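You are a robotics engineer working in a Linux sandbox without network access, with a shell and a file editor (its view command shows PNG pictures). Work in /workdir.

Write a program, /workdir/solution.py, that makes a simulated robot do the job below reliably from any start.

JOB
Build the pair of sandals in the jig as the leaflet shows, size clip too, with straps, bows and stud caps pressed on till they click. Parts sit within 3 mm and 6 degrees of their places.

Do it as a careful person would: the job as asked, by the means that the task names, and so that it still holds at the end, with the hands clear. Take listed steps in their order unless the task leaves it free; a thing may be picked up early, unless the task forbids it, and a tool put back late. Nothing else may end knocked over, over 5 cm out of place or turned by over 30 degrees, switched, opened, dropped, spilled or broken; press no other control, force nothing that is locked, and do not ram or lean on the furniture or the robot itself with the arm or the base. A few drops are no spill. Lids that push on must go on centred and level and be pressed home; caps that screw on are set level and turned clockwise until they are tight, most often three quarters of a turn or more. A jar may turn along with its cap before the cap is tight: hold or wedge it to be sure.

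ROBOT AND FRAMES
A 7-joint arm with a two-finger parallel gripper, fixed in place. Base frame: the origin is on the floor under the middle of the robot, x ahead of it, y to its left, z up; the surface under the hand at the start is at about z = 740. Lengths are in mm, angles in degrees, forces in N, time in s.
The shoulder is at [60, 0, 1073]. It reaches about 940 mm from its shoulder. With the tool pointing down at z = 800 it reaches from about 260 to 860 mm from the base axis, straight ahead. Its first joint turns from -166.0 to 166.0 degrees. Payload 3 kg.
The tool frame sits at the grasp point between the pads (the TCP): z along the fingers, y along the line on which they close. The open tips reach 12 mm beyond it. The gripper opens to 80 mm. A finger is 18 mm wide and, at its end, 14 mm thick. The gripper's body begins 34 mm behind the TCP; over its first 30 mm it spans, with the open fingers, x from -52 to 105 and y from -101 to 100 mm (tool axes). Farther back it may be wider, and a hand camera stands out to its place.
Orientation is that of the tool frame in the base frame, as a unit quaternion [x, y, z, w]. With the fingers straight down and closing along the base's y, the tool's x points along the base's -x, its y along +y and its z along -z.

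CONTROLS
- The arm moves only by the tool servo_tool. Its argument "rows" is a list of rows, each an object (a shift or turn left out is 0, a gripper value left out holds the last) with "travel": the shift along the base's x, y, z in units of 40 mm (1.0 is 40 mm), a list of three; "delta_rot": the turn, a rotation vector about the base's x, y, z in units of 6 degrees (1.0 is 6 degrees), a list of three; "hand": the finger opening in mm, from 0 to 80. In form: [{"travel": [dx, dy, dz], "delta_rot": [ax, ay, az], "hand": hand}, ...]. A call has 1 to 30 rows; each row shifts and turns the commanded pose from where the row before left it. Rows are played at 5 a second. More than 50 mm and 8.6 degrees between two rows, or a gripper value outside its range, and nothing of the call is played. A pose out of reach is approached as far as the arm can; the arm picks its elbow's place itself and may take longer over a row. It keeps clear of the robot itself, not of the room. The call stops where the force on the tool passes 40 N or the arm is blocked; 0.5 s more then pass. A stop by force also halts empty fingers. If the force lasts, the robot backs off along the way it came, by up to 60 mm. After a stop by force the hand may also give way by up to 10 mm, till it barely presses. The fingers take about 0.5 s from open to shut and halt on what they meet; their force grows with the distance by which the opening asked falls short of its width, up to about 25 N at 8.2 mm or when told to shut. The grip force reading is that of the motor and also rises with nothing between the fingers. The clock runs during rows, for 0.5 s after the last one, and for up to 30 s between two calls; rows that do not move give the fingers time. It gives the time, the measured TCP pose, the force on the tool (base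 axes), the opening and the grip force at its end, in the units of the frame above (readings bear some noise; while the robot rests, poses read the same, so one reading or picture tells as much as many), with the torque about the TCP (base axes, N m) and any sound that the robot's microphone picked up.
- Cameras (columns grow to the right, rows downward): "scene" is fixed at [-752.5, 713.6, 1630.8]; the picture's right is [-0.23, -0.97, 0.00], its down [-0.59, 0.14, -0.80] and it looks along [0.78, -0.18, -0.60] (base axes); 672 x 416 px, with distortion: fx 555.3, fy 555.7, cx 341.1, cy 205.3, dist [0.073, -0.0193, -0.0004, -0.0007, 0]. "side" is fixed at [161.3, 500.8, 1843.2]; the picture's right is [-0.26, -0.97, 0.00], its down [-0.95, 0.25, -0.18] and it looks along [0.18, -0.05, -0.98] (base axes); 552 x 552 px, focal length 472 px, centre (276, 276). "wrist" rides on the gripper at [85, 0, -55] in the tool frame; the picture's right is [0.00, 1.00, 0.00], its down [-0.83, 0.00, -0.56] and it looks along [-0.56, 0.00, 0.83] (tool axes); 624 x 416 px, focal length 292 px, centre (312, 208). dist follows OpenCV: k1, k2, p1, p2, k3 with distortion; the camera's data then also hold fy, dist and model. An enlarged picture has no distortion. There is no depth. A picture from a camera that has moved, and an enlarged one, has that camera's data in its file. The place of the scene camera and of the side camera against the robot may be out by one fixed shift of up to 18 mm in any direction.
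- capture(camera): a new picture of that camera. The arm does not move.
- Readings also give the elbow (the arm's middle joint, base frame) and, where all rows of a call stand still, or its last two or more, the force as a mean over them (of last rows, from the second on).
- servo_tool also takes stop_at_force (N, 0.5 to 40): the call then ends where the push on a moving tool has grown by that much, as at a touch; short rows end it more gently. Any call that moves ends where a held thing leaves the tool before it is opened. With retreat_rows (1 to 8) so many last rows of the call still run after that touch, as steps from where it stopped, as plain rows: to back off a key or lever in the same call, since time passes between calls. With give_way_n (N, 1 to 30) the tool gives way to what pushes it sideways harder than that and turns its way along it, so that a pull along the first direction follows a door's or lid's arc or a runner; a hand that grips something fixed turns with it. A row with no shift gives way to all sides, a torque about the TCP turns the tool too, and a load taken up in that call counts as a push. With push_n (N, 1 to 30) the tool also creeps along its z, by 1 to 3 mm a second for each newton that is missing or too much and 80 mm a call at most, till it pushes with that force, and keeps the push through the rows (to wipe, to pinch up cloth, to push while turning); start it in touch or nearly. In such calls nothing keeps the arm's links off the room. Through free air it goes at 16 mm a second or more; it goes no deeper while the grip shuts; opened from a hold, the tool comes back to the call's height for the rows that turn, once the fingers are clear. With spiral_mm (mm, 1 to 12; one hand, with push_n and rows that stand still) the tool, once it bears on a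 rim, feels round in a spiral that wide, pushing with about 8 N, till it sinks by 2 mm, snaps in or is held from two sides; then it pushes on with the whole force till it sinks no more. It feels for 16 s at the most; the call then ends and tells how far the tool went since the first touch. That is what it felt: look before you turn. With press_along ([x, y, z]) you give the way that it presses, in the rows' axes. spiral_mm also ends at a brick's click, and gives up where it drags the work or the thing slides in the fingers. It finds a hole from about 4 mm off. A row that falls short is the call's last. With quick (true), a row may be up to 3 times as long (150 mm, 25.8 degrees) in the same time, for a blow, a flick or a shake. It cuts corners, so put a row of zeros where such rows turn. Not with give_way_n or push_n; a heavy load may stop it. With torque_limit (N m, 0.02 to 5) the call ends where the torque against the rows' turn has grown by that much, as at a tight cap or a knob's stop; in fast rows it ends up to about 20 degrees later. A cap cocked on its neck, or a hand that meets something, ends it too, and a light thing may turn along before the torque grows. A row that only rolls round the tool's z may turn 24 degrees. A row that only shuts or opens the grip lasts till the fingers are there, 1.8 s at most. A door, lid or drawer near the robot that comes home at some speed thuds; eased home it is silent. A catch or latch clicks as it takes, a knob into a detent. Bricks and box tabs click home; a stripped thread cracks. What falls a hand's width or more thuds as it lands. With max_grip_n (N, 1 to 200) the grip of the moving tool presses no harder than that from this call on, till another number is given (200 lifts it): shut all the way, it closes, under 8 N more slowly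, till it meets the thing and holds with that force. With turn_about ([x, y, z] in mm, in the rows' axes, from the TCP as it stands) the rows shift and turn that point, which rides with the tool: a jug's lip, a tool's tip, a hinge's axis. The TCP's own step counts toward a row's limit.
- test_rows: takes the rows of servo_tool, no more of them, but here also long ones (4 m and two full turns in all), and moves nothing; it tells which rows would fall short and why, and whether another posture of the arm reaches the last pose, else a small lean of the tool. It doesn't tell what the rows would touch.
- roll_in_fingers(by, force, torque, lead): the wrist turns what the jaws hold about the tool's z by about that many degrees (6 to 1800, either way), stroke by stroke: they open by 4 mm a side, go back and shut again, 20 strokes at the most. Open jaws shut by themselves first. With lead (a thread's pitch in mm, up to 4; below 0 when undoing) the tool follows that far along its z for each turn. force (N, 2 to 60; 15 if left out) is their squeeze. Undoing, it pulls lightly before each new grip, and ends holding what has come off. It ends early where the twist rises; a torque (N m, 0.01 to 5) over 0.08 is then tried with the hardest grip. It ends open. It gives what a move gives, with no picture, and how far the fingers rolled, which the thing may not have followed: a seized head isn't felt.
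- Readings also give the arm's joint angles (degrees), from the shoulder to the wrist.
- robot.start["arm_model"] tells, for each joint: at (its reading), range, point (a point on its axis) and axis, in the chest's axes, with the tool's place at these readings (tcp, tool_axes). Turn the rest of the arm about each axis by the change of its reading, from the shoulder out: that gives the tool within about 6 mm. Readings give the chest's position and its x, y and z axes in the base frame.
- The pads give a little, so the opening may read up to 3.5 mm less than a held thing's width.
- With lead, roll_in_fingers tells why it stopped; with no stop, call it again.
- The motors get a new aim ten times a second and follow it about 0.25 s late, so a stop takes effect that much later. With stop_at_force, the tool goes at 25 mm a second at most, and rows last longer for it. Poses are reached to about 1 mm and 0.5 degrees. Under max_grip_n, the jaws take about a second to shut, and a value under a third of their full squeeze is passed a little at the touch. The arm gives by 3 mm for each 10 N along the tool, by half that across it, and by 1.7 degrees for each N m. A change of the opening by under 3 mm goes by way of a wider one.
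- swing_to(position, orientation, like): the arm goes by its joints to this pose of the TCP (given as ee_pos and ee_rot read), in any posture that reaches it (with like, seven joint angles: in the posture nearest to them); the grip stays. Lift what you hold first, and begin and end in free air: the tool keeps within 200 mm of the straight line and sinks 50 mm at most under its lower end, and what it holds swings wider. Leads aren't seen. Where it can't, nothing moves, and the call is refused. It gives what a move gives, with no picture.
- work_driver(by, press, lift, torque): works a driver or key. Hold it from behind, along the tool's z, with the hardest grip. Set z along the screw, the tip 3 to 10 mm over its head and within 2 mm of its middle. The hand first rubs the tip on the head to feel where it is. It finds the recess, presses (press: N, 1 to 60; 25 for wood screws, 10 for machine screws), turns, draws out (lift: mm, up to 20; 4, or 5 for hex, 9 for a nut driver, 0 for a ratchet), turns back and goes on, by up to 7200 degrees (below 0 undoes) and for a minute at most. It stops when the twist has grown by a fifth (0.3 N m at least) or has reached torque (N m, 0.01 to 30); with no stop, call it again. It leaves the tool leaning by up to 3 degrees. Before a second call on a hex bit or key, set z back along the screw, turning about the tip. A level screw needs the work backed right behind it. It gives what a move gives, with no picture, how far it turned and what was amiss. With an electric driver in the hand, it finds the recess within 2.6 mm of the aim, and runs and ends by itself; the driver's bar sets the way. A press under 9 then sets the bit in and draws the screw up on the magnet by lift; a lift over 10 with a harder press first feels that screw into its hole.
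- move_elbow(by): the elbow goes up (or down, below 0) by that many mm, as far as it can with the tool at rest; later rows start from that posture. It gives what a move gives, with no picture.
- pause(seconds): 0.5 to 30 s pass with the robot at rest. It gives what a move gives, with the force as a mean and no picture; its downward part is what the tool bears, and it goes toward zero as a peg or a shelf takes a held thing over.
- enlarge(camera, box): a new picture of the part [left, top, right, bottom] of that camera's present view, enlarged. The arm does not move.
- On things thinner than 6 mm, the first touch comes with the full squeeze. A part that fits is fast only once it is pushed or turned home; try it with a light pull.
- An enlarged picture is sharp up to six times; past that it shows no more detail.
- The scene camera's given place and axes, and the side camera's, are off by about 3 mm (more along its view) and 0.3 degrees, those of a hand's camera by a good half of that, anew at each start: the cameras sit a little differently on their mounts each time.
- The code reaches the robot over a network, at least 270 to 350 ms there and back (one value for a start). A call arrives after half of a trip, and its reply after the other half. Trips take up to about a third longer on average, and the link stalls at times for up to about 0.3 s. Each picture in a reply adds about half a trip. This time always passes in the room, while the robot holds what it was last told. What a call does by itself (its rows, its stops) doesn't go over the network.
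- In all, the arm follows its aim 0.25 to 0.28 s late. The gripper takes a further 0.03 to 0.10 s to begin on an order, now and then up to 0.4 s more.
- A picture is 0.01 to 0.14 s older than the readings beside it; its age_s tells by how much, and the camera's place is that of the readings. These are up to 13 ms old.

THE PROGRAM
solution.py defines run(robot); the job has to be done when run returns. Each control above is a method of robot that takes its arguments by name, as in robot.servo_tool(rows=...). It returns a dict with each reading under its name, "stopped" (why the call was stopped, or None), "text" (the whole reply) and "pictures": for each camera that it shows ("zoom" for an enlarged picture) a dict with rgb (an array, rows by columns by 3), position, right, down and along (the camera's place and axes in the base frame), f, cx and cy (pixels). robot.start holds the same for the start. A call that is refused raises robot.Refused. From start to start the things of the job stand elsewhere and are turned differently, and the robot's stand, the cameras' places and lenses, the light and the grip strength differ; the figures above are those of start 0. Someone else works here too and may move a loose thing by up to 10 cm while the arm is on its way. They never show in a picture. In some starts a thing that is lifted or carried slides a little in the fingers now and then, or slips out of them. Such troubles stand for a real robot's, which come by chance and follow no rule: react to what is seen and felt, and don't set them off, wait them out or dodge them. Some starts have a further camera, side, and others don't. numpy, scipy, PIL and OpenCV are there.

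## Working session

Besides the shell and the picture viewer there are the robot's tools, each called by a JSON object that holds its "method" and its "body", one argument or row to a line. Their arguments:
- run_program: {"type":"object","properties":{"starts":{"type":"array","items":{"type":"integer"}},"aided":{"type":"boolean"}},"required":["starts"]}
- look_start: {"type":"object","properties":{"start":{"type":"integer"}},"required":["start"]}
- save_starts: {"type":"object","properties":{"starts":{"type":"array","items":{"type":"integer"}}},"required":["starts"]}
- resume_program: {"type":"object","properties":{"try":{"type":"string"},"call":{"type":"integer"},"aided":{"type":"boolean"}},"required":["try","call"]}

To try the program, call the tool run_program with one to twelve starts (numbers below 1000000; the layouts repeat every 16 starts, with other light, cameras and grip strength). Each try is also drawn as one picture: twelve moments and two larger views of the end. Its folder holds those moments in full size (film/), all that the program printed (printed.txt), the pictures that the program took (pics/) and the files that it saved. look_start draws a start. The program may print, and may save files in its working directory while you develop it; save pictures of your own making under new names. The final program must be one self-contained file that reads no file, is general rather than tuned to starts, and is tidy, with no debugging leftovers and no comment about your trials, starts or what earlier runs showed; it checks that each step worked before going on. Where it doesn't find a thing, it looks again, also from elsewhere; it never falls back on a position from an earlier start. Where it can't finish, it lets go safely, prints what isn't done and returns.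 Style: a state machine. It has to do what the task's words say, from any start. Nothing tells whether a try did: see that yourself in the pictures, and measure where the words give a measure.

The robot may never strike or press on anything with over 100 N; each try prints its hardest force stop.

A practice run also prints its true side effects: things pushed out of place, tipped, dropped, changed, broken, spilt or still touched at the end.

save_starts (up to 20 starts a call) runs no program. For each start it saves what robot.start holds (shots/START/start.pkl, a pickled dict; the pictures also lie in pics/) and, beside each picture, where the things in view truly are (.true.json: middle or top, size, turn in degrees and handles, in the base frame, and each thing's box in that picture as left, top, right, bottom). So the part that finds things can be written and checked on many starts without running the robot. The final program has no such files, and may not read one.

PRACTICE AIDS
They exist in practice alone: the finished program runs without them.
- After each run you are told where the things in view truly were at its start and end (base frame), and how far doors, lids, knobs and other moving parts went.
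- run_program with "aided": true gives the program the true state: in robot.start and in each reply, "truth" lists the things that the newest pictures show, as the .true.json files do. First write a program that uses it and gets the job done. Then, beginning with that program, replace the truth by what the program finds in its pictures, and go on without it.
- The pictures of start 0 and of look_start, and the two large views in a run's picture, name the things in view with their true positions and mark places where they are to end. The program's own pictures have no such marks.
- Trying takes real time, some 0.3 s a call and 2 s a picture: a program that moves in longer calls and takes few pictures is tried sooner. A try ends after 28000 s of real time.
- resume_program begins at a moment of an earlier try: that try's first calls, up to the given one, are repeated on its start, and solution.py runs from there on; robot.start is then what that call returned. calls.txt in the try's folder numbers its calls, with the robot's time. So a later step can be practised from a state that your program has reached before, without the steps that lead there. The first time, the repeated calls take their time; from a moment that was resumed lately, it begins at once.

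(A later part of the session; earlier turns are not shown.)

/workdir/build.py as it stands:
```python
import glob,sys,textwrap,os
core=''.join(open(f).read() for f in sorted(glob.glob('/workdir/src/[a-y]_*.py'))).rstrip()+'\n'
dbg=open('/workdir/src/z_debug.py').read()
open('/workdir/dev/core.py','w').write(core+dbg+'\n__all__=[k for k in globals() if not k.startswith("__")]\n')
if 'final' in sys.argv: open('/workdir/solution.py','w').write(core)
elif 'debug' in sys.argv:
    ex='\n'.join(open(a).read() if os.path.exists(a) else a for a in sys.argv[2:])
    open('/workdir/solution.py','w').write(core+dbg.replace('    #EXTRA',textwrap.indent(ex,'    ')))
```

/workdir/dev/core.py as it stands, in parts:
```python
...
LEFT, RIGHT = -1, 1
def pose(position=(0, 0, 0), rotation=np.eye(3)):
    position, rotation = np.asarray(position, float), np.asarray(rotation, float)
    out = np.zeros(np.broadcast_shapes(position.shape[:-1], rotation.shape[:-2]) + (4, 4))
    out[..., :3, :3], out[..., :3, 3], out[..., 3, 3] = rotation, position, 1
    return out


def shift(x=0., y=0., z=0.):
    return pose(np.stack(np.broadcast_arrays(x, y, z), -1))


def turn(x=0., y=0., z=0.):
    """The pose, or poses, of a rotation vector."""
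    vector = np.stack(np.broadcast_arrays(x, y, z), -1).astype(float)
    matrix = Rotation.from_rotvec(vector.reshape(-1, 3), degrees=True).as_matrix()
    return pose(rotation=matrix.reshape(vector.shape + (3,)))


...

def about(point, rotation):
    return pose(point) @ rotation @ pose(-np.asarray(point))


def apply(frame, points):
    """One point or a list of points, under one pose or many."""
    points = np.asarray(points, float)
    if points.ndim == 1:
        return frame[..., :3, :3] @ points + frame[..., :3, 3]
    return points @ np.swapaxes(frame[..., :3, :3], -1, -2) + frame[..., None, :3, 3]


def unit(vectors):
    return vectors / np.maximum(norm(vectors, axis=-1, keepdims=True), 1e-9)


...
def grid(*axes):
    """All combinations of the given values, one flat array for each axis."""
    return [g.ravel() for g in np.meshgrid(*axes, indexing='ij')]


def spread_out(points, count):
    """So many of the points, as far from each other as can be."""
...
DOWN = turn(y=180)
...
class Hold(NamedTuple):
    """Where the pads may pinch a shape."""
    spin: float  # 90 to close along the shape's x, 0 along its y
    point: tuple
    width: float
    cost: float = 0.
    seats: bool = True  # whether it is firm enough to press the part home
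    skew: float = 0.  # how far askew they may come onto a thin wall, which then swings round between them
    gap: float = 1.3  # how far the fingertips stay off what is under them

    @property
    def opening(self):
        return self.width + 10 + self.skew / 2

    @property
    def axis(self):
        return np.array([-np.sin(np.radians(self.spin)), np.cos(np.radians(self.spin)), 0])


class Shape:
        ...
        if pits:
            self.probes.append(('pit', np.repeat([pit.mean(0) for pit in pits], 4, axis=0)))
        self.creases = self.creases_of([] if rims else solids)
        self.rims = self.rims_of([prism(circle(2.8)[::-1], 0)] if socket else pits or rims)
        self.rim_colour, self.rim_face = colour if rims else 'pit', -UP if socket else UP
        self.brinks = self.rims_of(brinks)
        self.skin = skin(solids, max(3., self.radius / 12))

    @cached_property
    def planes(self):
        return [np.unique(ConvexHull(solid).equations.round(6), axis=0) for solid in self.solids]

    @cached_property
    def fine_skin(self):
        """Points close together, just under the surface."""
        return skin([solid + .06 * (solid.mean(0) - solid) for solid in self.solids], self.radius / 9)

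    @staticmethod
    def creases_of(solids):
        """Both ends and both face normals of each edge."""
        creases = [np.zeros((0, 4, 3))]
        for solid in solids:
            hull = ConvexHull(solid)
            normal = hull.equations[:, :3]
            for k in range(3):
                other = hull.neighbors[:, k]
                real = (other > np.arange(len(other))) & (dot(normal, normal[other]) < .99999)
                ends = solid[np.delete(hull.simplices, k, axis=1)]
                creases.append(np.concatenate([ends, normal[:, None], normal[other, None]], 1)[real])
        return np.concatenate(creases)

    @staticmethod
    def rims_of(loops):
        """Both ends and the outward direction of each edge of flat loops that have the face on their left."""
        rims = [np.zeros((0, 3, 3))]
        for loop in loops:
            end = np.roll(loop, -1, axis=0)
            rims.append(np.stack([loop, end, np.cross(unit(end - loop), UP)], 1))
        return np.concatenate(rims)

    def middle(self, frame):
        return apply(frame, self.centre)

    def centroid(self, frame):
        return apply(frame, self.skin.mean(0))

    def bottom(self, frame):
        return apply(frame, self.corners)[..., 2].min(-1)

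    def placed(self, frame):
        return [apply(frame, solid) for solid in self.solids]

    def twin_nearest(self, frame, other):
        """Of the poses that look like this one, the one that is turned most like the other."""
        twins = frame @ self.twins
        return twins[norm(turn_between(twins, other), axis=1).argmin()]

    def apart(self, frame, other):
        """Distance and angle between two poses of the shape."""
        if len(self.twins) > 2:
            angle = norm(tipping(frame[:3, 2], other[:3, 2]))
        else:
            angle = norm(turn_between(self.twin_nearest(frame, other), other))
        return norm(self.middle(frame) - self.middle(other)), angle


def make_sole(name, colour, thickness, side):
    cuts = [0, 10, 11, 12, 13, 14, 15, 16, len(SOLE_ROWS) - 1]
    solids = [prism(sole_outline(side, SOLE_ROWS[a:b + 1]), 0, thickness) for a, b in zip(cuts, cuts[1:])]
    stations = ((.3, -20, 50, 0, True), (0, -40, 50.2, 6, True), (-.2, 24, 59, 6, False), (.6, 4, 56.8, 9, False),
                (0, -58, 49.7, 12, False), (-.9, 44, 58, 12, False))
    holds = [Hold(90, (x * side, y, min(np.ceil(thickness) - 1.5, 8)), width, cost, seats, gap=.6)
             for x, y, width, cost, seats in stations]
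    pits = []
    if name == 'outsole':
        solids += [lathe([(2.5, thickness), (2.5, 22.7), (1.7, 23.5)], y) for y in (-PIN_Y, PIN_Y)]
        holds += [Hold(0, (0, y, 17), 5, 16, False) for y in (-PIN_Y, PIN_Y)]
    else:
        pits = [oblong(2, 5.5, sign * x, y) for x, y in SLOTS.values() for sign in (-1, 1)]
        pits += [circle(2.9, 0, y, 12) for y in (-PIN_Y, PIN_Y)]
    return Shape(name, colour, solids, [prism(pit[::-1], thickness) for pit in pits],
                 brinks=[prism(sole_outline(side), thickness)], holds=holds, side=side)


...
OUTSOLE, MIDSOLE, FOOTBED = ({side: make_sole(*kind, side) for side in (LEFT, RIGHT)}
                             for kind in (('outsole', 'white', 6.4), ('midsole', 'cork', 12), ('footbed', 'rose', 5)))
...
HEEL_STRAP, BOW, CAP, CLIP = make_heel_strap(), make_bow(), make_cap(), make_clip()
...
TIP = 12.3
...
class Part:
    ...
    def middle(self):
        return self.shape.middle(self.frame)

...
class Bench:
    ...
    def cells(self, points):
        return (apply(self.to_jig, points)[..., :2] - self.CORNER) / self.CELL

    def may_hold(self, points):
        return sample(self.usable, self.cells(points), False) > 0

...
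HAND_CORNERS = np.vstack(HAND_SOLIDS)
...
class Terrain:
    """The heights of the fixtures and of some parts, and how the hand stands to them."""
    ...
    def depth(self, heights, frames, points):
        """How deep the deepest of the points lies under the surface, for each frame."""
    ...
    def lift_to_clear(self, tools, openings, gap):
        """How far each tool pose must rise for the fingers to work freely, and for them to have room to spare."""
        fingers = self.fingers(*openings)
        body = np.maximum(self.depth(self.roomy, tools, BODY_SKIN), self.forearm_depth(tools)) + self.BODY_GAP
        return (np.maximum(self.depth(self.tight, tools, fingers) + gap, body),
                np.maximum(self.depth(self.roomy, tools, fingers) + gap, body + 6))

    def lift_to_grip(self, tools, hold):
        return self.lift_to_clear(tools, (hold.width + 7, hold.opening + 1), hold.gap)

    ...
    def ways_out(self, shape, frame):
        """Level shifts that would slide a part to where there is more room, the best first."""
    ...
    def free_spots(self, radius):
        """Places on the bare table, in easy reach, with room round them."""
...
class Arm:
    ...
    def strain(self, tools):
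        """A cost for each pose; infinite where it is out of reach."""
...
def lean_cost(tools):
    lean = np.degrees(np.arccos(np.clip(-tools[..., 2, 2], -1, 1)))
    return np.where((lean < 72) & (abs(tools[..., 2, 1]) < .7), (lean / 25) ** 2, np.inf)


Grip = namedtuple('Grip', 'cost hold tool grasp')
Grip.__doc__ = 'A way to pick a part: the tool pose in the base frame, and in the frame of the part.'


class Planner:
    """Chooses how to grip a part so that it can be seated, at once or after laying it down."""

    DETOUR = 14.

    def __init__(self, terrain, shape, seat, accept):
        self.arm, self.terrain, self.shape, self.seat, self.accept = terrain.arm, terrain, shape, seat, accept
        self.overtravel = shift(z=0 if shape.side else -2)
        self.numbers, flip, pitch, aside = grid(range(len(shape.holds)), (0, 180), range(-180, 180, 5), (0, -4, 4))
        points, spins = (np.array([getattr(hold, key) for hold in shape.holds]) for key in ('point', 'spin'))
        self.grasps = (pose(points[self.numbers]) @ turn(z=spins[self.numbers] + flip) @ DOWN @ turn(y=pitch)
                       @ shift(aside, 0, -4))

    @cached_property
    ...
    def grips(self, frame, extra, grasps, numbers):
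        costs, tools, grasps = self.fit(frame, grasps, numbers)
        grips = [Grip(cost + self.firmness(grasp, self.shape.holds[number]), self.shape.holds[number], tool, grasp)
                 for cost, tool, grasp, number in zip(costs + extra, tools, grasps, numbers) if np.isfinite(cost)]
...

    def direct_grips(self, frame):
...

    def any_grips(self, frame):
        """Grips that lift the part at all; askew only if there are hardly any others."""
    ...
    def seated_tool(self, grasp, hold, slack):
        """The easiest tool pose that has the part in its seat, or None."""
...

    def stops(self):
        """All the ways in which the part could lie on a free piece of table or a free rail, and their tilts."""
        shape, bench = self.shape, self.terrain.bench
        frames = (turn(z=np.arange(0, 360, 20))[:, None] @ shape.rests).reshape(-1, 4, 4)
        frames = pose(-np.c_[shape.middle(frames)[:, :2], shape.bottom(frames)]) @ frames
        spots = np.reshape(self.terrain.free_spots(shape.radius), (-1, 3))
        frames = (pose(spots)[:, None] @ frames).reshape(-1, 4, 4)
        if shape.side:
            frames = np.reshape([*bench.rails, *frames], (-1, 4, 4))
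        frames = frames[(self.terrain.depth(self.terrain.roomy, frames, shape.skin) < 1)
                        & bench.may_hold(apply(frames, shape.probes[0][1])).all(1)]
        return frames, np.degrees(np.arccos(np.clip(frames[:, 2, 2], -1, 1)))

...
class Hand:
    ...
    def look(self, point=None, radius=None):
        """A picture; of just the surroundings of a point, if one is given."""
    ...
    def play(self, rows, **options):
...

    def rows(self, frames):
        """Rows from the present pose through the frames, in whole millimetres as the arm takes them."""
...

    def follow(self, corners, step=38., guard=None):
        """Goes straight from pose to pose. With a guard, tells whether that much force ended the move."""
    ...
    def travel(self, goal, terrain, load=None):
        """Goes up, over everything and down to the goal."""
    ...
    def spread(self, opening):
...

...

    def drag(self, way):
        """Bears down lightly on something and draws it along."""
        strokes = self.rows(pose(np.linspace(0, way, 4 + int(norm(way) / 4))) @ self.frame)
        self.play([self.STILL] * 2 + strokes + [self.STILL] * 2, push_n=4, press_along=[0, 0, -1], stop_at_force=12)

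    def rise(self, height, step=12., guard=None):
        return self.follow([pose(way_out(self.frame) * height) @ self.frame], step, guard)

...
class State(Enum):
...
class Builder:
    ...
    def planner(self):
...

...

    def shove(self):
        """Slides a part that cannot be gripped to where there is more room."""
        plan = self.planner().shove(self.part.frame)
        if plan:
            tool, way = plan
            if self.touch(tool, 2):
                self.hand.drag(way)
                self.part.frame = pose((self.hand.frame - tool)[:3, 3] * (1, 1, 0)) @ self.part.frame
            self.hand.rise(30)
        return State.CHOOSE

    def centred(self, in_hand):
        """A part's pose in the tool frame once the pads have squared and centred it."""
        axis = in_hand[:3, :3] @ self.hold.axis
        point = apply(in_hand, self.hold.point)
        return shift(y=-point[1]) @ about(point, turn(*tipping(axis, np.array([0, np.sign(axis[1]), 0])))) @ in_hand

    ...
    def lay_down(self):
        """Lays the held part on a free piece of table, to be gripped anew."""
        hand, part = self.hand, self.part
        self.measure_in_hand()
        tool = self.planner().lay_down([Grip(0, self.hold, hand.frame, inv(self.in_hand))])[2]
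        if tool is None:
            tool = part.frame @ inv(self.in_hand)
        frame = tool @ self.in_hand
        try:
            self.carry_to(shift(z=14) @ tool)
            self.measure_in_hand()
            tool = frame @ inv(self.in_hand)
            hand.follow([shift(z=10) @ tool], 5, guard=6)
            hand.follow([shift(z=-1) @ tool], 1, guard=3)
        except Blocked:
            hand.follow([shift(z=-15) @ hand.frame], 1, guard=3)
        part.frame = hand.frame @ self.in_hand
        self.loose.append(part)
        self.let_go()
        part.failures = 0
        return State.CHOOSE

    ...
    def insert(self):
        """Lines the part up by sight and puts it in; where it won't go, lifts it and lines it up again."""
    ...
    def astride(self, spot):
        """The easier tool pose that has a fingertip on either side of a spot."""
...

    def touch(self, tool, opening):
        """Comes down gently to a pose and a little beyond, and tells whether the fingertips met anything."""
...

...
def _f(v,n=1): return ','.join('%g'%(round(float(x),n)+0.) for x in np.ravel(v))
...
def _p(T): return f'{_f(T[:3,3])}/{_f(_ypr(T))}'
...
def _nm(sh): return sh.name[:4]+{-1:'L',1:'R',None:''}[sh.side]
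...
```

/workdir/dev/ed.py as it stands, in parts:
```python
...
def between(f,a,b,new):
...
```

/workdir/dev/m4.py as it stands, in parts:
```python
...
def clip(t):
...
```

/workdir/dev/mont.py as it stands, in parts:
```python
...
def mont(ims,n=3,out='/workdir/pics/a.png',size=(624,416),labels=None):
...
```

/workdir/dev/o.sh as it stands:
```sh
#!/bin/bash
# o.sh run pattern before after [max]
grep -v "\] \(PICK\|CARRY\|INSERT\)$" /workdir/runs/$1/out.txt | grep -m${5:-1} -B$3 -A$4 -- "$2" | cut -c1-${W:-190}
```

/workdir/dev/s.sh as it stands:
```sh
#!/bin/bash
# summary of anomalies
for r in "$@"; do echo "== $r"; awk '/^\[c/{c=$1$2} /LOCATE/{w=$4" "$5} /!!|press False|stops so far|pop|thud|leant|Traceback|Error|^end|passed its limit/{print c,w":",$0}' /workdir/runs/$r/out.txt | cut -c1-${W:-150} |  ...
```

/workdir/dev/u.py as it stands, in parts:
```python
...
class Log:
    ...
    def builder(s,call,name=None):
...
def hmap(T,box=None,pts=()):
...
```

```bash
cd /workdir && cat > /tmp/e8.py <<'EOF'
import sys; sys.path.insert(0,'dev'); from ed import *
sub('a','''    gap: float = 1.3  # how far the fingertips stay off what is under them
''','''    gap: float = 1.3  # how far the fingertips stay off what is under them
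    leeway: float = 7.  # by how much a thing under the shape may be wider than it, as drawn, and fit between the fingers
''')
sub('a','width, cost, seats, gap=.6)','width, cost, seats, gap=.6, leeway=-3)')
sub('c','(hold.width + 7, hold.opening + 1)','(hold.width + hold.leeway, hold.opening + 1)')
EOF
python3 /tmp/e8.py && python3 build.py; W=130 N=14 dev/s.sh 029_start51 029_start52 029_start54; dev/o.sh 029_start49 "c228" 0 28
```

```text
== 029_start51
[c93v33] right outsole: !! DROP at row 1
[c93v33] right outsole: !! carry: the part slipped from the fingers
[c168v56] left midsole: !! DROP at row 9
[c168v56] left midsole: !! carry: the part slipped from the fingers
[c365v110] right footbed:   press False 0-0 aim 0,0.1,8.1/0,0,-0.1 end -2.1,-3.8,5.4/0,0,-0.3
[c365v110] right footbed:   press False 0-0 aim -0.4,0.1,8.2/0,-0.2,0.1 end -2.1,-8,5.1/0,0.3,-0.1
[c365v110] right footbed:   press False 0-0 aim -0.3,1.1,8.4/-0.2,-0.1,-0.1 end -1.8,1.1,5.2/-0.3,0.3,0.9
[c365v110] right footbed:   press False 0-0 aim 0.3,-1.3,8.2/0.2,0,-0.1 end 0.4,0.5,5.2/-0.2,0.2,-0.5
[c428v124] right footbed:   press False 0-0 aim -0.1,0.4,9.1/0.3,0.1,-0.1 end 8.9,-6.3,4.9/0.2,0.1,-1.6
[c428v124] right footbed:   press False 0-0 aim 0.1,0.1,8.7/0.1,0,0 end 0.9,0.3,4.8/-0.3,0.1,-0.7
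[c428v124] right footbed:   press False 0-0 aim 0,1.3,8.3/0,0.1,0.4 end 4.3,-6.2,5.1/0,0.1,-0.7
[c428v124] right footbed:   press False 0-0 aim 0.7,-1.2,8.4/0,-0.1,-0.2 end 5.2,-9.8,4.8/-0.3,-0.1,-1
[c492v138] right footbed:   press False 0-0 aim -0.7,-0.5,8.3/0.2,0,0.4 end 0.4,-0.1,3.8/-0.5,-0.7,0.2
[c492v138] right footbed:   press False 0-0 aim -0.1,-0.4,7.8/0.1,0.1,-0.2 end 3.1,-1.2,4.5/-0.2,-0.1,-0.9
== 029_start52
[c64v25] left outsole: !! DROP at row 6
[c64v25] left outsole: !! carry: the part slipped from the fingers
[c140v48] right outsole: !! DROP at row 1
[c140v48] right outsole: !! carry: the part slipped from the fingers
[c253v79] right midsole: !! DROP at row 5
[c253v79] right midsole: !! carry: the part slipped from the fingers
[c331v102] left footbed: !! DROP at row 3
[c331v102] left footbed: !! carry: the part slipped from the fingers
[c408v124] left footbed:   press False 0-0 aim -0.6,0.2,8.9/-0.1,0,0.4 end 1.6,-0.1,5.4/0.2,0.1,1.4
[c408v124] left footbed:   press False 0-0 aim -0.4,-0.2,8.4/0.2,0,-0.3 end -1,-0.4,4.9/-0.1,-0.5,2.9
[c408v124] left footbed:   press False 0-0 aim 0.1,0.7,8.8/0.1,0.2,-0.1 end -2,0.1,4.6/-0.4,-0.8,-1.5
[c408v124] left footbed:   press False 0-0 aim -0.6,-1.6,8.8/0.1,0.3,-0.2 end -0.8,0.7,5.5/0.1,0,1.8
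[c508v146] right footbed:   press False 0-0 aim 0.5,-0.2,8/-0.2,0.1,-0.2 end 0.9,0,4.7/0,0.3,-1.3
[c508v146] right footbed:   press False 0-0 aim -0.4,0.2,8.2/0.2,0.2,0.3 end 6.2,-7.2,5.1/0.3,-0.1,0.3
== 029_start54
[c126v40] right outsole: !! DROP at row 3
[c126v40] right outsole: !! carry: the part slipped from the fingers
[c200v63] left midsole: !! DROP at row 2
[c200v63] left midsole: !! carry: the part slipped from the fingers
[c311v94] left footbed: !! DROP at row 14
[c311v94] left footbed: !! carry: the part slipped from the fingers
[c459v136] right toe: !! DROP at row 17
[c459v136] right toe: !! carry: the part slipped from the fingers
[c802v218] right bow:   press False 7-0 aim 0.6,-0.3,8.2/0,-0.1,-0.3 end 0.8,-0.7,3.6/0,-0.1,-0.3
[c879v236] right stud: !! DROP at row 11
[c879v236] right stud: !! carry: the part slipped from the fingers
[c905v247] right stud: !! The stud cap is not where it was seen.
[c1011v280] left size: !! Both sandals are built.
[c1011v280] left size: end 1670s calls 1012
```

```bash
cd /workdir && for r in 51 52; do grep -v "\] \(PICK\|CARRY\|INSERT\)$" runs/029_start$r/out.txt | awk '/LOCATE right (instep|toe)/{f=1} f' | awk '/DROP/{g=1} g' | head -34 | cut -c1-200; echo; done; dev/o.sh 029_start49 "c25[0-9] v" 2 16
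```

```text
!! DROP at row 7
!! carry: the part slipped from the fingers
[c711 v197] RECOVER
[c712 v197] SURVEY
  heel(141,149,7)t49 heel(-213,85,8)t49 inst(268,82,34) inst(-106,77,23)t142 bow(15,-192,6) bow(83,-172,6) size(188,-185,8) stud(-58,-146,6) stud(-45,-187,5)t90 
[c733 v207] LOCATE left instep strap | instep strap try 2 1708s
  -> inst -105.1,94.4,45.7/-93.1,0,142  toe :0.16 inst:0.61 heel:0.00 
  grip None VIA 1s
!! There is no way to grip the instep strap as it lies.
[c739 v210] LOCATE left instep strap | instep strap try 3 1722s
  -> inst 268.5,81.6,5.5/-178.4,0.2,-0.1  toe :0.31 inst:0.61 heel:0.14 
  grip cost 0 hold 0 pad 0,4 lean 0 strain 0  1s
  press True 3-0 aim -0.5,0.1,17.5/0,0.3,0 end -0.5,0.3,0.8/0,0.3,0
[c768 v216] VERIFY
  seen footL 0.87 0.3,1.8,0.2/0.1,-0.1,-0.3 | inst 0.68 0,-0.1,0.4/-0.5,-0.3,-0.3
[c773 v218] LOCATE right instep strap | instep strap try 0 1772s
  -> inst -105.2,94.3,45.8/-92.9,0,142.1  toe :0.23 inst:0.66 heel:0.00 
  grip None VIA 1s
!! There is no way to grip the instep strap as it lies.
[c779 v221] SHOVE
!! shove ('-107,77,70', '-31,31,0')
[c786 v221] LOCATE right instep strap | heel strap try 1 1795s
  -> heel 169.2,158.3,2.4/-71.7,49,0  toe :0.16 inst:0.33 heel:0.77 
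[c793 v224] LOCATE right instep strap | heel strap try 2 1804s
  -> heel -213,55.8,3.2/179.2,49.2,0.1  toe :0.28 inst:0.32 heel:0.69 
  grip cost 0 hold 0 pad 0,4 lean 6 strain 0 VIA 2s
[c809 v228] LAY_DOWN
[c819 v230] LOCATE right instep strap | instep strap try 3 1857s
  -> inst -161,116.8,6.6/150.9,89.6,-121.5  toe :0.12 inst:0.76 heel:0.27 
[c826 v233] LOCATE right instep strap | instep strap try 4 1868s
  -> inst -161.2,116.7,6.6/89.3,89.9,-59.8  toe :0.18 inst:0.73 heel:0.25 
  grip None VIA 1s
!! There is no way to grip the instep strap as it lies.
[c832 v236] SHOVE

!! DROP at row 10
!! carry: the part slipped from the fingers
[c652 v182] RECOVER
[c653 v182] SURVEY
  heel(-291,151,7)t49 heel(190,131,8)t49 inst(-245,55,34) inst(267,68,34) toe (249,-232,8)t88 bow(61,-143,5) bow(-7,144,5) size(139,-219,7) stud(203,-203,5) stud(-231,-215,5) 
[c674 v192] LOCATE right toe strap | toe strap try 2 1320s
  -> toe  270.3,-222.9,8.1/-91.2,89.9,23.9  toe :0.67 inst:0.18 heel:0.13 
  grip None VIA 1s
!! There is no way to grip the toe strap as it lies.
[c680 v195] LOCATE right toe strap | toe strap try 3 1335s
  -> toe  270.4,-223,7.3/-67.6,88.7,0.2  toe :0.70 inst:0.15 heel:0.08 
  grip None VIA 1s
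!! There is no way to grip the toe strap as it lies.
[c686 v198] SHOVE
!! shove ('235,-242,30', '0,48,0')
[c694 v198] LOCATE right toe strap | heel strap try 4 1354s
  -> heel 189.3,160.7,3.1/1,49.1,-0.1  toe :0.23 inst:0.21 heel:0.82 
[c701 v201] LOCATE right toe strap | instep strap try 5 1365s
  -> inst 266.9,67.8,6.3/-178.5,0,0.1  toe :0.29 inst:0.62 heel:0.11 
[c707 v204] LOCATE right toe strap | instep strap try 6 1375s
  -> inst -244.6,54.9,5.6/-2.9,-0.1,-0.1  toe :0.26 inst:0.59 heel:0.11 
[c713 v207] LOCATE right toe strap | heel strap try 7 1385s
  -> heel -319.5,151.3,2.6/89.3,49,-0.1  toe :0.20 inst:0.36 heel:0.84 
[c719 v210] LOCATE right toe strap | stud cap try 8 1397s
  -> stud 202.7,-202.1,0.4/45.8,0,0  stud:0.95 size:0.46 
  grip cost 4 hold 0 pad -1,9 lean 10 strain 0 VIA 4s
[c737 v214] LAY_DOWN
[c747 v216] LOCATE right toe strap | toe strap try 9 1439s
  -> toe  270.5,-215.5,7.7/-67.4,88.7,0.2  toe :0.77 inst:0.15 heel:0.12 
  grip None VIA 1s
!! There is no way to grip the toe strap as it lies.
[c754 v219] SHOVE
!! shove ('235,-234,30', '12,46,0')
[c762 v219] LOCATE right toe strap | toe strap try 10 1459s

[c232 v69] SURVEY
  midsR(245,-78,26) midsL(-212,-69,14) footL(335,-71,23) footR(-348,-92,22) toe (-123,168,22) toe (267,175,23) heel(-216,141,8)t49 inst(253,70,35) inst(-257,70,34) heel(373,-198,8)t49 bow(-2
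[c253 v79] LOCATE left midsole | midsole try 2 465s
  -> midsL -212.6,-67,8.1/9.1,0,0  midsL:0.80 midsR:0.73 
  grip None VIA 0s
!! There is no way to grip the midsole as it lies.
[c259 v82] LOCATE left midsole | midsole try 3 476s
  -> midsL -212.7,-66.7,7.7/9.1,0,0  midsL:0.84 midsR:0.75 
  grip None VIA 0s
!! There is no way to grip the midsole as it lies.
[c265 v85] SHOVE
!! shove ('-209,-67,33', '0,-16,0')
[c274 v85] LOCATE left midsole | midsole try 4 504s
  -> midsR 245,-75.2,19.9/4,0,0  midsL:0.75 midsR:0.82 
[c281 v88] LOCATE left midsole | midsole try 5 517s
  -> midsL -213.4,-74.3,7.5/8.6,0,0  midsL:0.83 midsR:0.74 
  grip cost 20 hold 4 pad -5,8 lean 15 strain 0 VIA 1s
[c298 v92] LAY_DOWN
[c308 v94] LOCATE left midsole | midsole try 6 570s
```

```bash
cd /workdir/dev && cat mv.py; python3 mv.py 029_start52 690 694 | cut -c1-330; python3 mv.py 029_start49 271 274 | cut -c1-330; python3 - <<'EOF'
from u import *
L=Log('029_start52')
for e in L.E:
    if e['kind']=='move' and e['call']==693: print(e['read'])
EOF
python3 t_ng2.py 029_start52:680 | cut -c1-260
```

```text
from u import *
L=Log(sys.argv[1]); a,b=map(int,sys.argv[2:4]); J=inv(L.jig)
for e in L.E:
    if e['kind']=='move' and a<=e['call']<=b:
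        r=e['read']; k=e['rows']; tot=np.sum([x.get('travel',[0,0,0]) for x in k['rows']],0)*40
        print('c%d'%e['call'],len(k['rows']),_f(J[:3,:3]@tot),{a:b for a,b in k.items() if a not in('rows','press_along')},'->',_f(apply(J,r['ee_pos'])),'F',_f(J[:3,:3]@r['wrist_force']),'w',r['grip_width'],r.get('heard') or '','STOP'*bool(r['stopped']),'M',_f(J[:3,:3]@r['ft_torque'],2),'t',r['clock'])
c690 9 -1.4,1.4,-35 {'stop_at_force': 6} -> 231.4,-242.8,36 F -0.4,0.1,0.4 w 3.1   M -0.01,-0.02,-0.01 t 1253.8
c691 2 2.1,0.7,0 {} -> 233.7,-242.3,36.2 F 0.2,0.6,0.4 w 3.1   M -0.05,-0.02,-0.01 t 1255.0
c692 21 0,0,-20 {'stop_at_force': 2.4} -> 234.6,-242.1,30.1 F -0.1,-0.3,0 w 3.1  STOP M 0.01,-0.01,0.02 t 1257.3
c693 20 0,48.1,0 {'push_n': 4, 'stop_at_force': 12} -> 233.7,-233,30.4 F -0.9,-0.4,0.1 w 3.1  STOP M 0.04,0.01,0.02 t 1259.7
c694 4 0,0,30 {} -> 234,-232.8,60.3 F 1.1,-0.2,0.1 w 3.1   M 0.05,0.01,-0.03 t 1261.3
c271 2 0.7,-0.7,0 {} -> -209.8,-66,39.5 F 0.5,-0.2,-0.5 w 1.8   M -0.01,0.01,-0.01 t 500.9
c272 21 0,0,-20 {'stop_at_force': 2.4} -> -208.6,-65.6,33.7 F -0.6,-0.1,1.5 w 1.8  STOP M 0.02,-0.02,-0.03 t 503.4
c273 11 0,-15.6,0 {'push_n': 4, 'stop_at_force': 12} -> -209.3,-81.5,33.6 F -0.6,0.9,4.1 w 1.8   M 0.03,-0.03,0 t 506.5
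c274 4 0,0,30 {} -> -209.3,-81.5,62.3 F -0.1,-0.8,1.2 w 1.8   M -0.02,-0.01,0 t 508.2
{'stopped': "stopped in row 8: the force on the tool changed by as much as was asked; the commanded pose now lies on the row's line, as far along as the tool got", 'clock': 1259.7, 'ee_pos': [475.4, 171.5, 770.0], 'ee_rot': [-0.171, 0.98, -0.018, -0.102], 'wrist_force': [-0.9, 0.4, 0.1], 'ft_torque': [0.03, -0.02, 0.02], 'grip_width': 3.1, 'grasp_force': 0.1, 'joint angles': [27.0, 24.2, -4.1, 137.1, 4.6, 30.7, -0.9], 'elbow': [247.7, 88.1, 1330.3], "joints allow a turn about the tool's z of": [160.0, -250.0], 'chest position': [0.1, -0.2, 1073.1], 'chest axes': [[1.0, 0.0, 0.0], [0.0, 1.0, 0.0], [0.0, 0.0, 1.0]], 'stopped in row 8': "the force on the tool changed by as much as was asked; the commanded pose now lies on the row's line, as far along as the tool got"}
Hold(spin=90, point=(0, 0, 24), width=53.56, cost=0.0, seats=True, skew=0.0, gap=1.3, leeway=7.0) strain 3.5 fing 1.5 body -31.2 fore -157.4 z [-0.  0. -1.] x [-0.92 -0.39  0.  ]
Hold(spin=90, point=(-22.8, 0, 9), width=3.0, cost=14, seats=False, skew=20, gap=1.3, leeway=7.0) strain 2.4 fing 1.5 body -22.1 fore -144.1 z [-0.  0. -1.] x [-0.92 -0.39  0.  ]
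Hold(spin=90, point=(22.8, 0, 9), width=3.0, cost=14, seats=False, skew=20, gap=1.3, leeway=7.0) strain 2.4 fing 1.5 body -22.1 fore -144.1 z [-0.  0. -1.] x [-0.92 -0.39  0.  ]
```

```bash
cd /workdir && cat > /tmp/e9.py <<'EOF'
import sys; sys.path.insert(0,'dev'); from ed import *
between('c','    def stops(self):',None,'''    @cached_property
    def stops(self):
        """All the ways in which the part could lie on a free piece of table or a free rail."""
        shape, bench = self.shape, self.terrain.bench
        frames = (turn(z=np.arange(0, 360, 20))[:, None] @ shape.rests).reshape(-1, 4, 4)
        frames = pose(-np.c_[shape.middle(frames)[:, :2], shape.bottom(frames)]) @ frames
        spots = np.reshape(self.terrain.free_spots(shape.radius), (-1, 3))
        frames = (pose(spots)[:, None] @ frames).reshape(-1, 4, 4)
        if shape.side:
            frames = np.reshape([*bench.rails, *frames], (-1, 4, 4))
        return frames[(self.terrain.depth(self.terrain.roomy, frames, shape.skin) < 1)
                      & bench.may_hold(apply(frames, shape.probes[0][1])).all(1)]

    def ways_to_lay(self, grips):
        """The ways to lay the part down from any of the grips, the cheapest first."""
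        shape, stops = self.shape, self.stops
        twins = shape.twins[::max(1, len(shape.twins) // 4)]
        errors = (0, -14, 14, -28, 28) if shape in (BOW, CAP, CLIP, HEEL_STRAP) else (0,)
        ways = []
        for grip in grips[::len(grips) // 50 + 1]:
            for error in errors:
                tools = stops[:, None] @ twins @ grip.grasp @ turn(y=error)
                stop, _ = np.nonzero(tools[..., 2, 2] < -.3)
                tools = tools[tools[..., 2, 2] < -.3]
                tools = shift(z=shape.bottom(stops[stop]) - shape.bottom(tools @ inv(grip.grasp))) @ tools
                costs = grip.cost + self.arm.strain(tools) + lean_cost(tools) + (error / 7) ** 2 + tilt(stops[stop]) / 3
                good = np.isfinite(costs) & (apply(tools, HAND_CORNERS)[..., 2].min(1) > self.terrain.bench.table + 2)
                ways += map(Laying, costs[good], stop[good], [grip] * good.sum(), tools[good])
        return sorted(ways, key=lambda way: way.cost)[:3000]

    def best_way(self, ways, onward_cost):
        """The way of laying down that is cheapest together with what must follow it, or None."""
        best, onward = None, {}
        for way in ways:
            if best and way.cost + 4 >= best.cost or len(onward) >= 40:
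                break
            lift = self.terrain.lift_to_grip(way.tool[None], way.grip.hold)[0][0]
            if lift > 3:
                continue
            if way.stop not in onward:
                onward[way.stop] = onward_cost(self.stops[way.stop])
            cost = way.cost + onward[way.stop]
            if cost < (best.cost - 1 if best else np.inf) and self.accept(way.tool) and self.accept(way.grip.tool):
                best = way._replace(cost=cost, tool=shift(z=max(lift - way.grip.hold.gap, 0)) @ way.tool)
        return best

    def lay_down(self, grips, frame, anyhow=True):
        """How to lay a part that lay so where it can be picked for its seat, or else more upright.

        If it must go down anyhow: where it can be brought to that next, or else wherever it is easiest.
        """
        def progress(stop):
            direct = self.direct_grips(stop)
            return direct[0].cost if direct else 60 if tilt(stop) < tilt(frame) - 30 else np.inf

        def prospect(stop):
            return 0 if self.lay_down(self.any_grips(stop), stop, anyhow=False) else np.inf

        ways = self.ways_to_lay(grips)
        best = self.best_way(ways, progress)
        return best if best or not anyhow else self.best_way(ways[::7], prospect) or self.best_way(ways, lambda stop: 0)

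    def choose(self, frame, to_seat):
        """The grip for a part that lies so, and whether it goes to its seat in that grip."""
        direct = self.direct_grips(frame)[:8] if to_seat else []
        direct = next((grip for grip in direct if self.accept(grip.tool)
                       and self.seated_tool(grip.grasp, grip.hold, .5) is not None), None)
        if direct and direct.cost < self.DETOUR + 8:
            return direct, True
        detour = self.lay_down(self.any_grips(frame), frame, anyhow=not direct)
        if detour and (not direct or detour.cost + self.DETOUR <= direct.cost):
            return detour.grip, False
        return direct, True

    def shove(self, frame):
        """A tool pose with the shut fingers behind the part, and a stroke to where it has more room; or None."""
        shape, terrain, points = self.shape, self.terrain, apply(frame, self.shape.skin)
        itself = Terrain(terrain.bench, self.arm, [Part(shape, frame)])
        spin, pitch = grid(range(0, 360, 20), range(-48, 49, 12))
        on_tips = turn(z=spin) @ DOWN @ turn(y=pitch) @ shift(8 * np.sign(pitch), 0, -TIP)
        for way in terrain.ways_out(shape, frame)[:90:3]:
            in_line = abs(np.cross(unit(way), points - shape.centroid(frame))[:, 2]) < 7
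            spots = spread_out(points[in_line], 8) - self.RUN_UP * unit(way)
            tools, stroke = (pose(spots)[:, None] @ on_tips).reshape(-1, 4, 4), way + self.RUN_UP / 2 * unit(way)
            costs = self.arm.strain(tools) + self.arm.strain(pose(stroke) @ tools) + lean_cost(tools)
            lift = np.full(len(tools), -12.)
            for heights, share in [(itself, 0)] + [(terrain, share) for share in np.linspace(0, 1, 4)]:
                able = np.isfinite(costs)
                lift[able] = np.maximum(lift[able], heights.lift_to_clear(pose(share * stroke) @ tools[able], [2], 1.3)[0])
                costs[lift > -2.5] = np.inf
            for best in np.argsort(costs + lift / 2)[:3]:
                tool = shift(z=lift[best]) @ tools[best]
                if np.isfinite(costs[best]) and self.accept(tool):
                    return tool, stroke
        return None
''')
sub('c','    DETOUR = 14.\n','    DETOUR = 14.\n    RUN_UP = 20.\n')
sub('c','''and in the frame of the part.'
''','''and in the frame of the part.'
Laying = namedtuple('Laying', 'cost stop grip tool')
Laying.__doc__ = 'A way to lay a part down: the number of its resting pose, the grip, and the tool pose to let go at.'
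''')
sub('a','''def about(point, rotation):''','''def tilt(frame):
    """The angle between a pose's z and straight up."""
    return np.degrees(np.arccos(np.clip(frame[..., 2, 2], -1, 1)))


def about(point, rotation):''')
sub('c','    lean = np.degrees(np.arccos(np.clip(-tools[..., 2, 2], -1, 1)))\n','    lean = 180 - tilt(tools)\n')
between('d','    def drag(self, way):','    def rise','''    def drag(self, way):
        """Bears down lightly on something and draws it along."""
        strokes = self.rows(pose(np.linspace(0, way, 4)) @ self.frame)
        self.play([self.STILL] * 2 + strokes + [self.STILL] * 2, push_n=4, press_along=[0, 0, -1])

''')
between('e','    def shove(self):','    def centred','''    def shove(self):
        """Pushes a part that cannot be gripped to where there is more room."""
        hand, part = self.hand, self.part
        plan = self.planner().shove(part.frame)
        if plan:
            tool, stroke = plan
            hand.spread(2)
            hand.travel(tool, self.terrain())
            hand.follow([pose(stroke) @ tool], 3, guard=7)
            part.frame = pose(.8 * (hand.frame - tool)[:3, 3]) @ part.frame
            hand.follow([pose(-4 * unit(stroke)) @ hand.frame])
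            hand.rise(30)
        return State.CHOOSE

''')
between('e','''        tool = self.planner().lay_down(''','        frame = tool @ self.in_hand','''        way = self.planner().lay_down([Grip(0, self.hold, hand.frame, inv(self.in_hand))], part.frame)
        tool = way.tool if way else part.frame @ inv(self.in_hand)
''')
EOF
python3 /tmp/e9.py && python3 build.py && cd dev && cat > t_ng.py <<'EOF'
from u import *
ims=[]
for a in sys.argv[1:]:
    r,c=a.split(':'); L=Log(r); b=L.builder(int(c),'PICK'); b.bench.__dict__.setdefault('rails',[]); P=b.planner(); p=b.part; J=b.bench.to_jig; t=time.time()
    G=P.any_grips(p.frame); w=P.lay_down(G,p.frame); t1=time.time(); sh=P.shove(p.frame)
    print(a,_nm(p.shape),_p(J@p.frame),'any',len(G),'direct',len(P.direct_grips(p.frame)),'stops',len(P.stops),'lay',w and (round(w.cost),p.shape.holds.index(w.grip.hold),_p(J@P.stops[w.stop])),'%.0fs'%(t1-t),'shove',sh and (_f(apply(J,sh[0][:3,3]),0),_f(J[:3,:3]@sh[0][:3,2]),_f(J[:3,:3]@sh[1],0)),'%.0fs'%(time.time()-t1))
    im=hmap(P.terrain)
    for q in b.bench.cells(apply(p.frame,p.shape.skin)).astype(int): im[-1-q[1],q[0]]=255
    if sh:
        q=b.bench.cells(np.array([sh[0][:3,3],sh[0][:3,3]+sh[1]])).astype(int); q[:,1]=len(im)-1-q[:,1]; cv2.arrowedLine(im,tuple(q[0].tolist()),tuple(q[1].tolist()),(0,0,255),1)
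    q=b.bench.cells(p.middle); ims.append(cv2.getRectSubPix(im,(150,130),(q[0],len(im)-q[1])))
mont(ims,min(4,len(ims)),size=(375,325))
EOF
python3 t_ng.py 029_start52:680 029_start51:779 029_start51:832 029_start49:265 028_start53:754 028_start52:363 028_start49:192
```

```text
029_start52:680 toe  270.3,-222.9,8.1/-91.2,89.9,23.9 any 356 direct 0 stops 324 lay (31, 0, '-12.1,-180.7,7.5/66.5,88,-1.5') 3s shove ('238,-269,18', '-0.1,-0.2,-1', '0,58,0') 0s
029_start51:779 inst -105.2,94.3,45.8/-92.9,0,142.1 any 16 direct 0 stops 324 lay (76, 4, '357.4,-182.2,45.4/-115,0,141.8') 17s shove ('-88,65,58', '0,0,-1', '-38,38,0') 0s
029_start51:832 inst -161.2,116.7,6.6/89.3,89.9,-59.8 any 100 direct 0 stops 324 lay (35, 0, '108.9,-213.3,6.6/101.7,88.1,3.3') 7s shove ('-125,51,18', '0.2,-0.1,-1', '-8,29,0') 0s
029_start49:265 midsL -212.7,-66.7,7.7/9.1,0,0 any 0 direct 0 stops 83 lay None 0s shove ('-173,-147,31', '-0.4,-0.2,-0.9', '-15,26,0') 0s
028_start53:754 bow 28.7,-123.2,0.1/-30.4,-0.1,0 any 0 direct 0 stops 324 lay None 0s shove None 2s
028_start52:363 footL 309.1,-62.3,15.7/0.8,0,-14.9 any 0 direct 0 stops 19 lay None 0s shove ('296,-159,28', '0.2,-0.1,-1', '7,25,0') 1s
028_start49:192 outsR -146.7,-48,13.7/6.2,-0.2,28.4 any 126 direct 0 stops 79 lay (23, 6, '-344.7,204.4,0/85,0,0') 0s shove ('-193,0,35', '-0.2,0,-1', '21,-21,0') 0s
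```

View /workdir/pics/a.png

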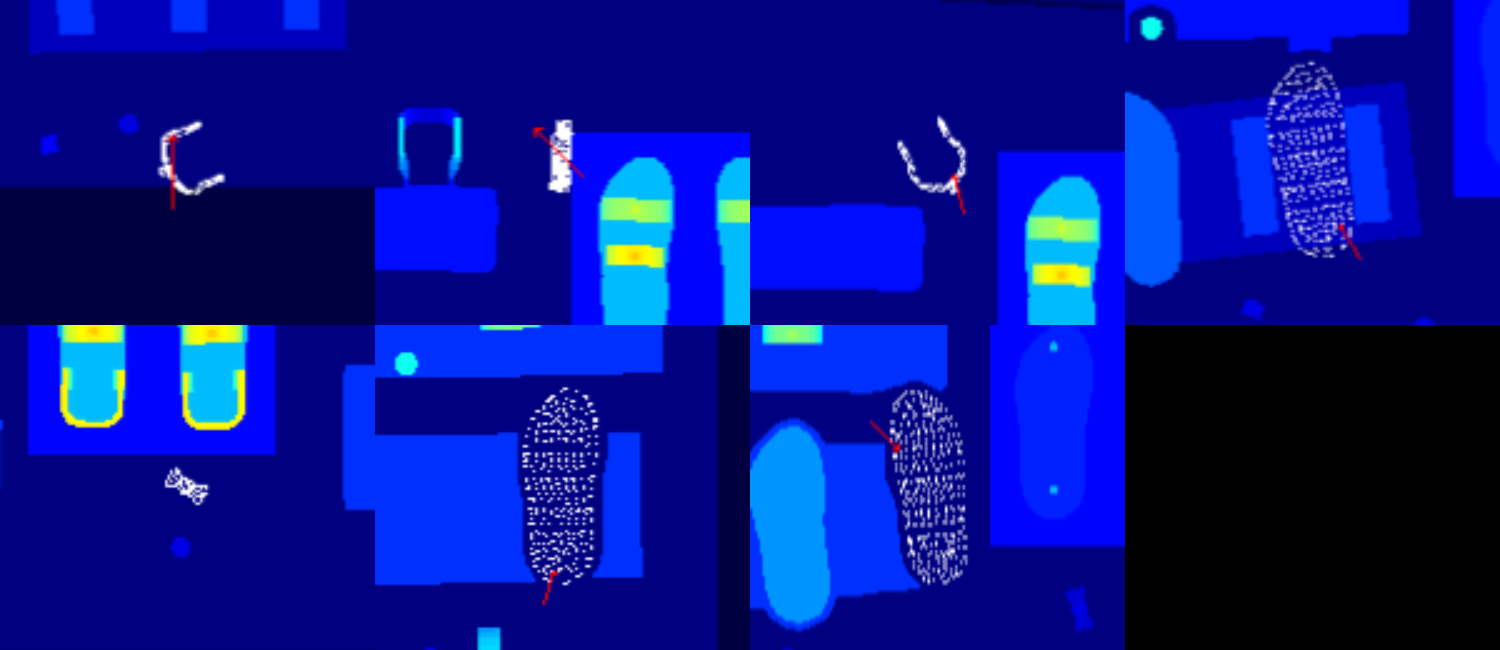

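```bash
cd /workdir && grep -m2 "LOCATE" runs/029_start53/out.txt && cat > dev/x5.py <<'EOF'
def EXPERIMENT(b,robot):
    hand=b.hand; J=b.bench.jig
    def truth(p):
        hand.follow([shift(z=80)@hand.frame]); hand.look(); return np.array(min(N['truth'],key=lambda t:norm(t['centre']-p.middle))['centre'])
    for sh,f in ((OUTSOLE[LEFT],4),(MIDSOLE[LEFT],4),(FOOTBED[LEFT],4),(OUTSOLE[RIGHT],2),(MIDSOLE[RIGHT],2),(BOW,4),(CAP,2)):
        p=min((p for p in b.loose if p.shape is sh),key=lambda p:apply(inv(J),p.middle)[1])
        spot=b.bench.jig@pose(apply(inv(J),p.middle)*(1,1,0))@shift(z=p.shape.bottom(p.frame)-b.bench.table+{'o':7,'m':12,'f':5}.get(sh.name[0],11))
        b.touch(b.astride(spot),2); way=J[:3,:3]@(np.array([0,-24,0]) if sh.side else np.array([24,0,0])); T=hand.frame
        strokes=hand.rows(pose(np.linspace(0,way,10))@hand.frame)
        s=hand.play([hand.STILL]*2+strokes+[hand.STILL]*2,push_n=f,press_along=[0,0,-1],stop_at_force=12)
        F=hand.reading['wrist_force']; m=(hand.frame-T)[:3,3]; hand.rise(30)
        print(sh.name,f,bool(s),'F',J[:3,:3].T@F,'hand',J[:3,:3].T@m,'part',J[:3,:3].T@(truth(p)-p.middle))
EOF
python3 build.py debug "RESUME=('029_start53',$(grep -m1 LOCATE runs/029_start53/out.txt | sed 's/\[c\([0-9]*\).*/\1/'))" dev/x5.py
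```

```text
[c46 v21] LOCATE left outsole | outsole try 1 125s
[c80 v29] LOCATE right outsole | outsole try 0 189s
```

{"method": "resume_program", "body": {
  "try": "029_start53",
  "call": 46,
  "aided": true
}}

```text
start 53: the program ran to its end; ended at 225 s after 60 calls; force stops 1, the hardest at 40 N; side effects: none; picture: runs/030_start53/film.png
truly, at the start (base frame, mm): rubber outsole middle [581.0, 204.0, 772.0], turned -45.0 degrees; cork midsole middle [285.0, 519.0, 766.0], turned -43.0 degrees; pink footbed middle [708.0, 76.0, 762.0], turned -45.0 degrees; rubber outsole middle [351.0, 458.0, 772.0], turned -43.0 degrees; cork midsole middle [644.0, 140.0, 766.0], turned -45.0 degrees; pink footbed middle [219.0, 580.0, 762.0], turned -43.0 degrees; size clip middle [584.0, 484.0, 747.0], turned -130.0 degrees; heel strap middle [358.0, 799.0, 748.0], turned -116.0 degrees; instep strap middle [377.0, 627.0, 774.0], turned -45.0 degrees; toe strap middle [591.0, 554.0, 762.0], turned 163.0 degrees; pink bow middle [471.0, 620.0, 745.0], turned -79.0 degrees; gold stud cap middle [564.0, 54.0, 746.0], turned 2.0 degrees; heel strap middle [679.0, 437.0, 748.0], turned -46.0 degrees; instep strap middle [721.0, 272.0, 774.0], turned -45.0 degrees; toe strap middle [879.0, 329.0, 762.0], turned -72.0 degrees; pink bow middle [360.0, 229.0, 745.0], turned -96.0 degrees
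truly, at the end (base frame, mm): rubber outsole middle [574.0, 197.0, 772.0], turned -44.0 degrees; cork midsole middle [270.0, 504.0, 766.0], turned -43.0 degrees; pink footbed middle [691.0, 60.0, 762.0], turned -44.0 degrees; rubber outsole middle [349.0, 456.0, 772.0], turned -43.0 degrees; cork midsole middle [626.0, 121.0, 766.0], turned -44.0 degrees; pink footbed middle [216.0, 578.0, 762.0], turned -43.0 degrees; size clip middle [584.0, 484.0, 747.0], turned -130.0 degrees; heel strap middle [358.0, 799.0, 748.0], turned -116.0 degrees; instep strap middle [377.0, 627.0, 774.0], turned -45.0 degrees; toe strap middle [591.0, 554.0, 762.0], turned 163.0 degrees; pink bow middle [471.0, 620.0, 745.0], turned -79.0 degrees; gold stud cap middle [572.0, 47.0, 746.0], turned 2.0 degrees; heel strap middle [679.0, 437.0, 748.0], turned -46.0 degrees; instep strap middle [721.0, 272.0, 774.0], turned -45.0 degrees; toe strap middle [879.0, 329.0, 762.0], turned -72.0 degrees; pink bow middle [373.0, 216.0, 745.0], turned -95.0 degrees
outsole 4 False F [-0.14  1.71  3.7 ] hand [ -0.36 -23.4    0.26] part [-0.81 -9.6   0.63]
midsole 4 False F [1.55 1.14 4.8 ] hand [  0.14 -23.62   0.16] part [ -0.74 -21.44   0.11]
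footbed 4 False F [-1.56  0.72  6.4 ] hand [ -0.64 -22.84   0.06] part [ -1.27 -24.49  -0.53]
outsole 2 True F [-0.28 -2.54  2.11] hand [-0.   -9.48 -0.08] part [-1.35 -4.01  0.31]
midsole 2 False F [ 0.35 -1.2   2.  ] hand [ -0.29 -23.9   -0.24] part [ -0.07 -27.61  -0.09]
bow 4 True F [-0.14 -0.14  1.  ] hand [21.92 -0.43  0.32] part [17.47 -1.26 -1.29]
stud cap 2 False F [ 0.21 -1.76  4.1 ] hand [24.04 -0.15  0.22] part [ 9.58 -0.38  1.19]
```

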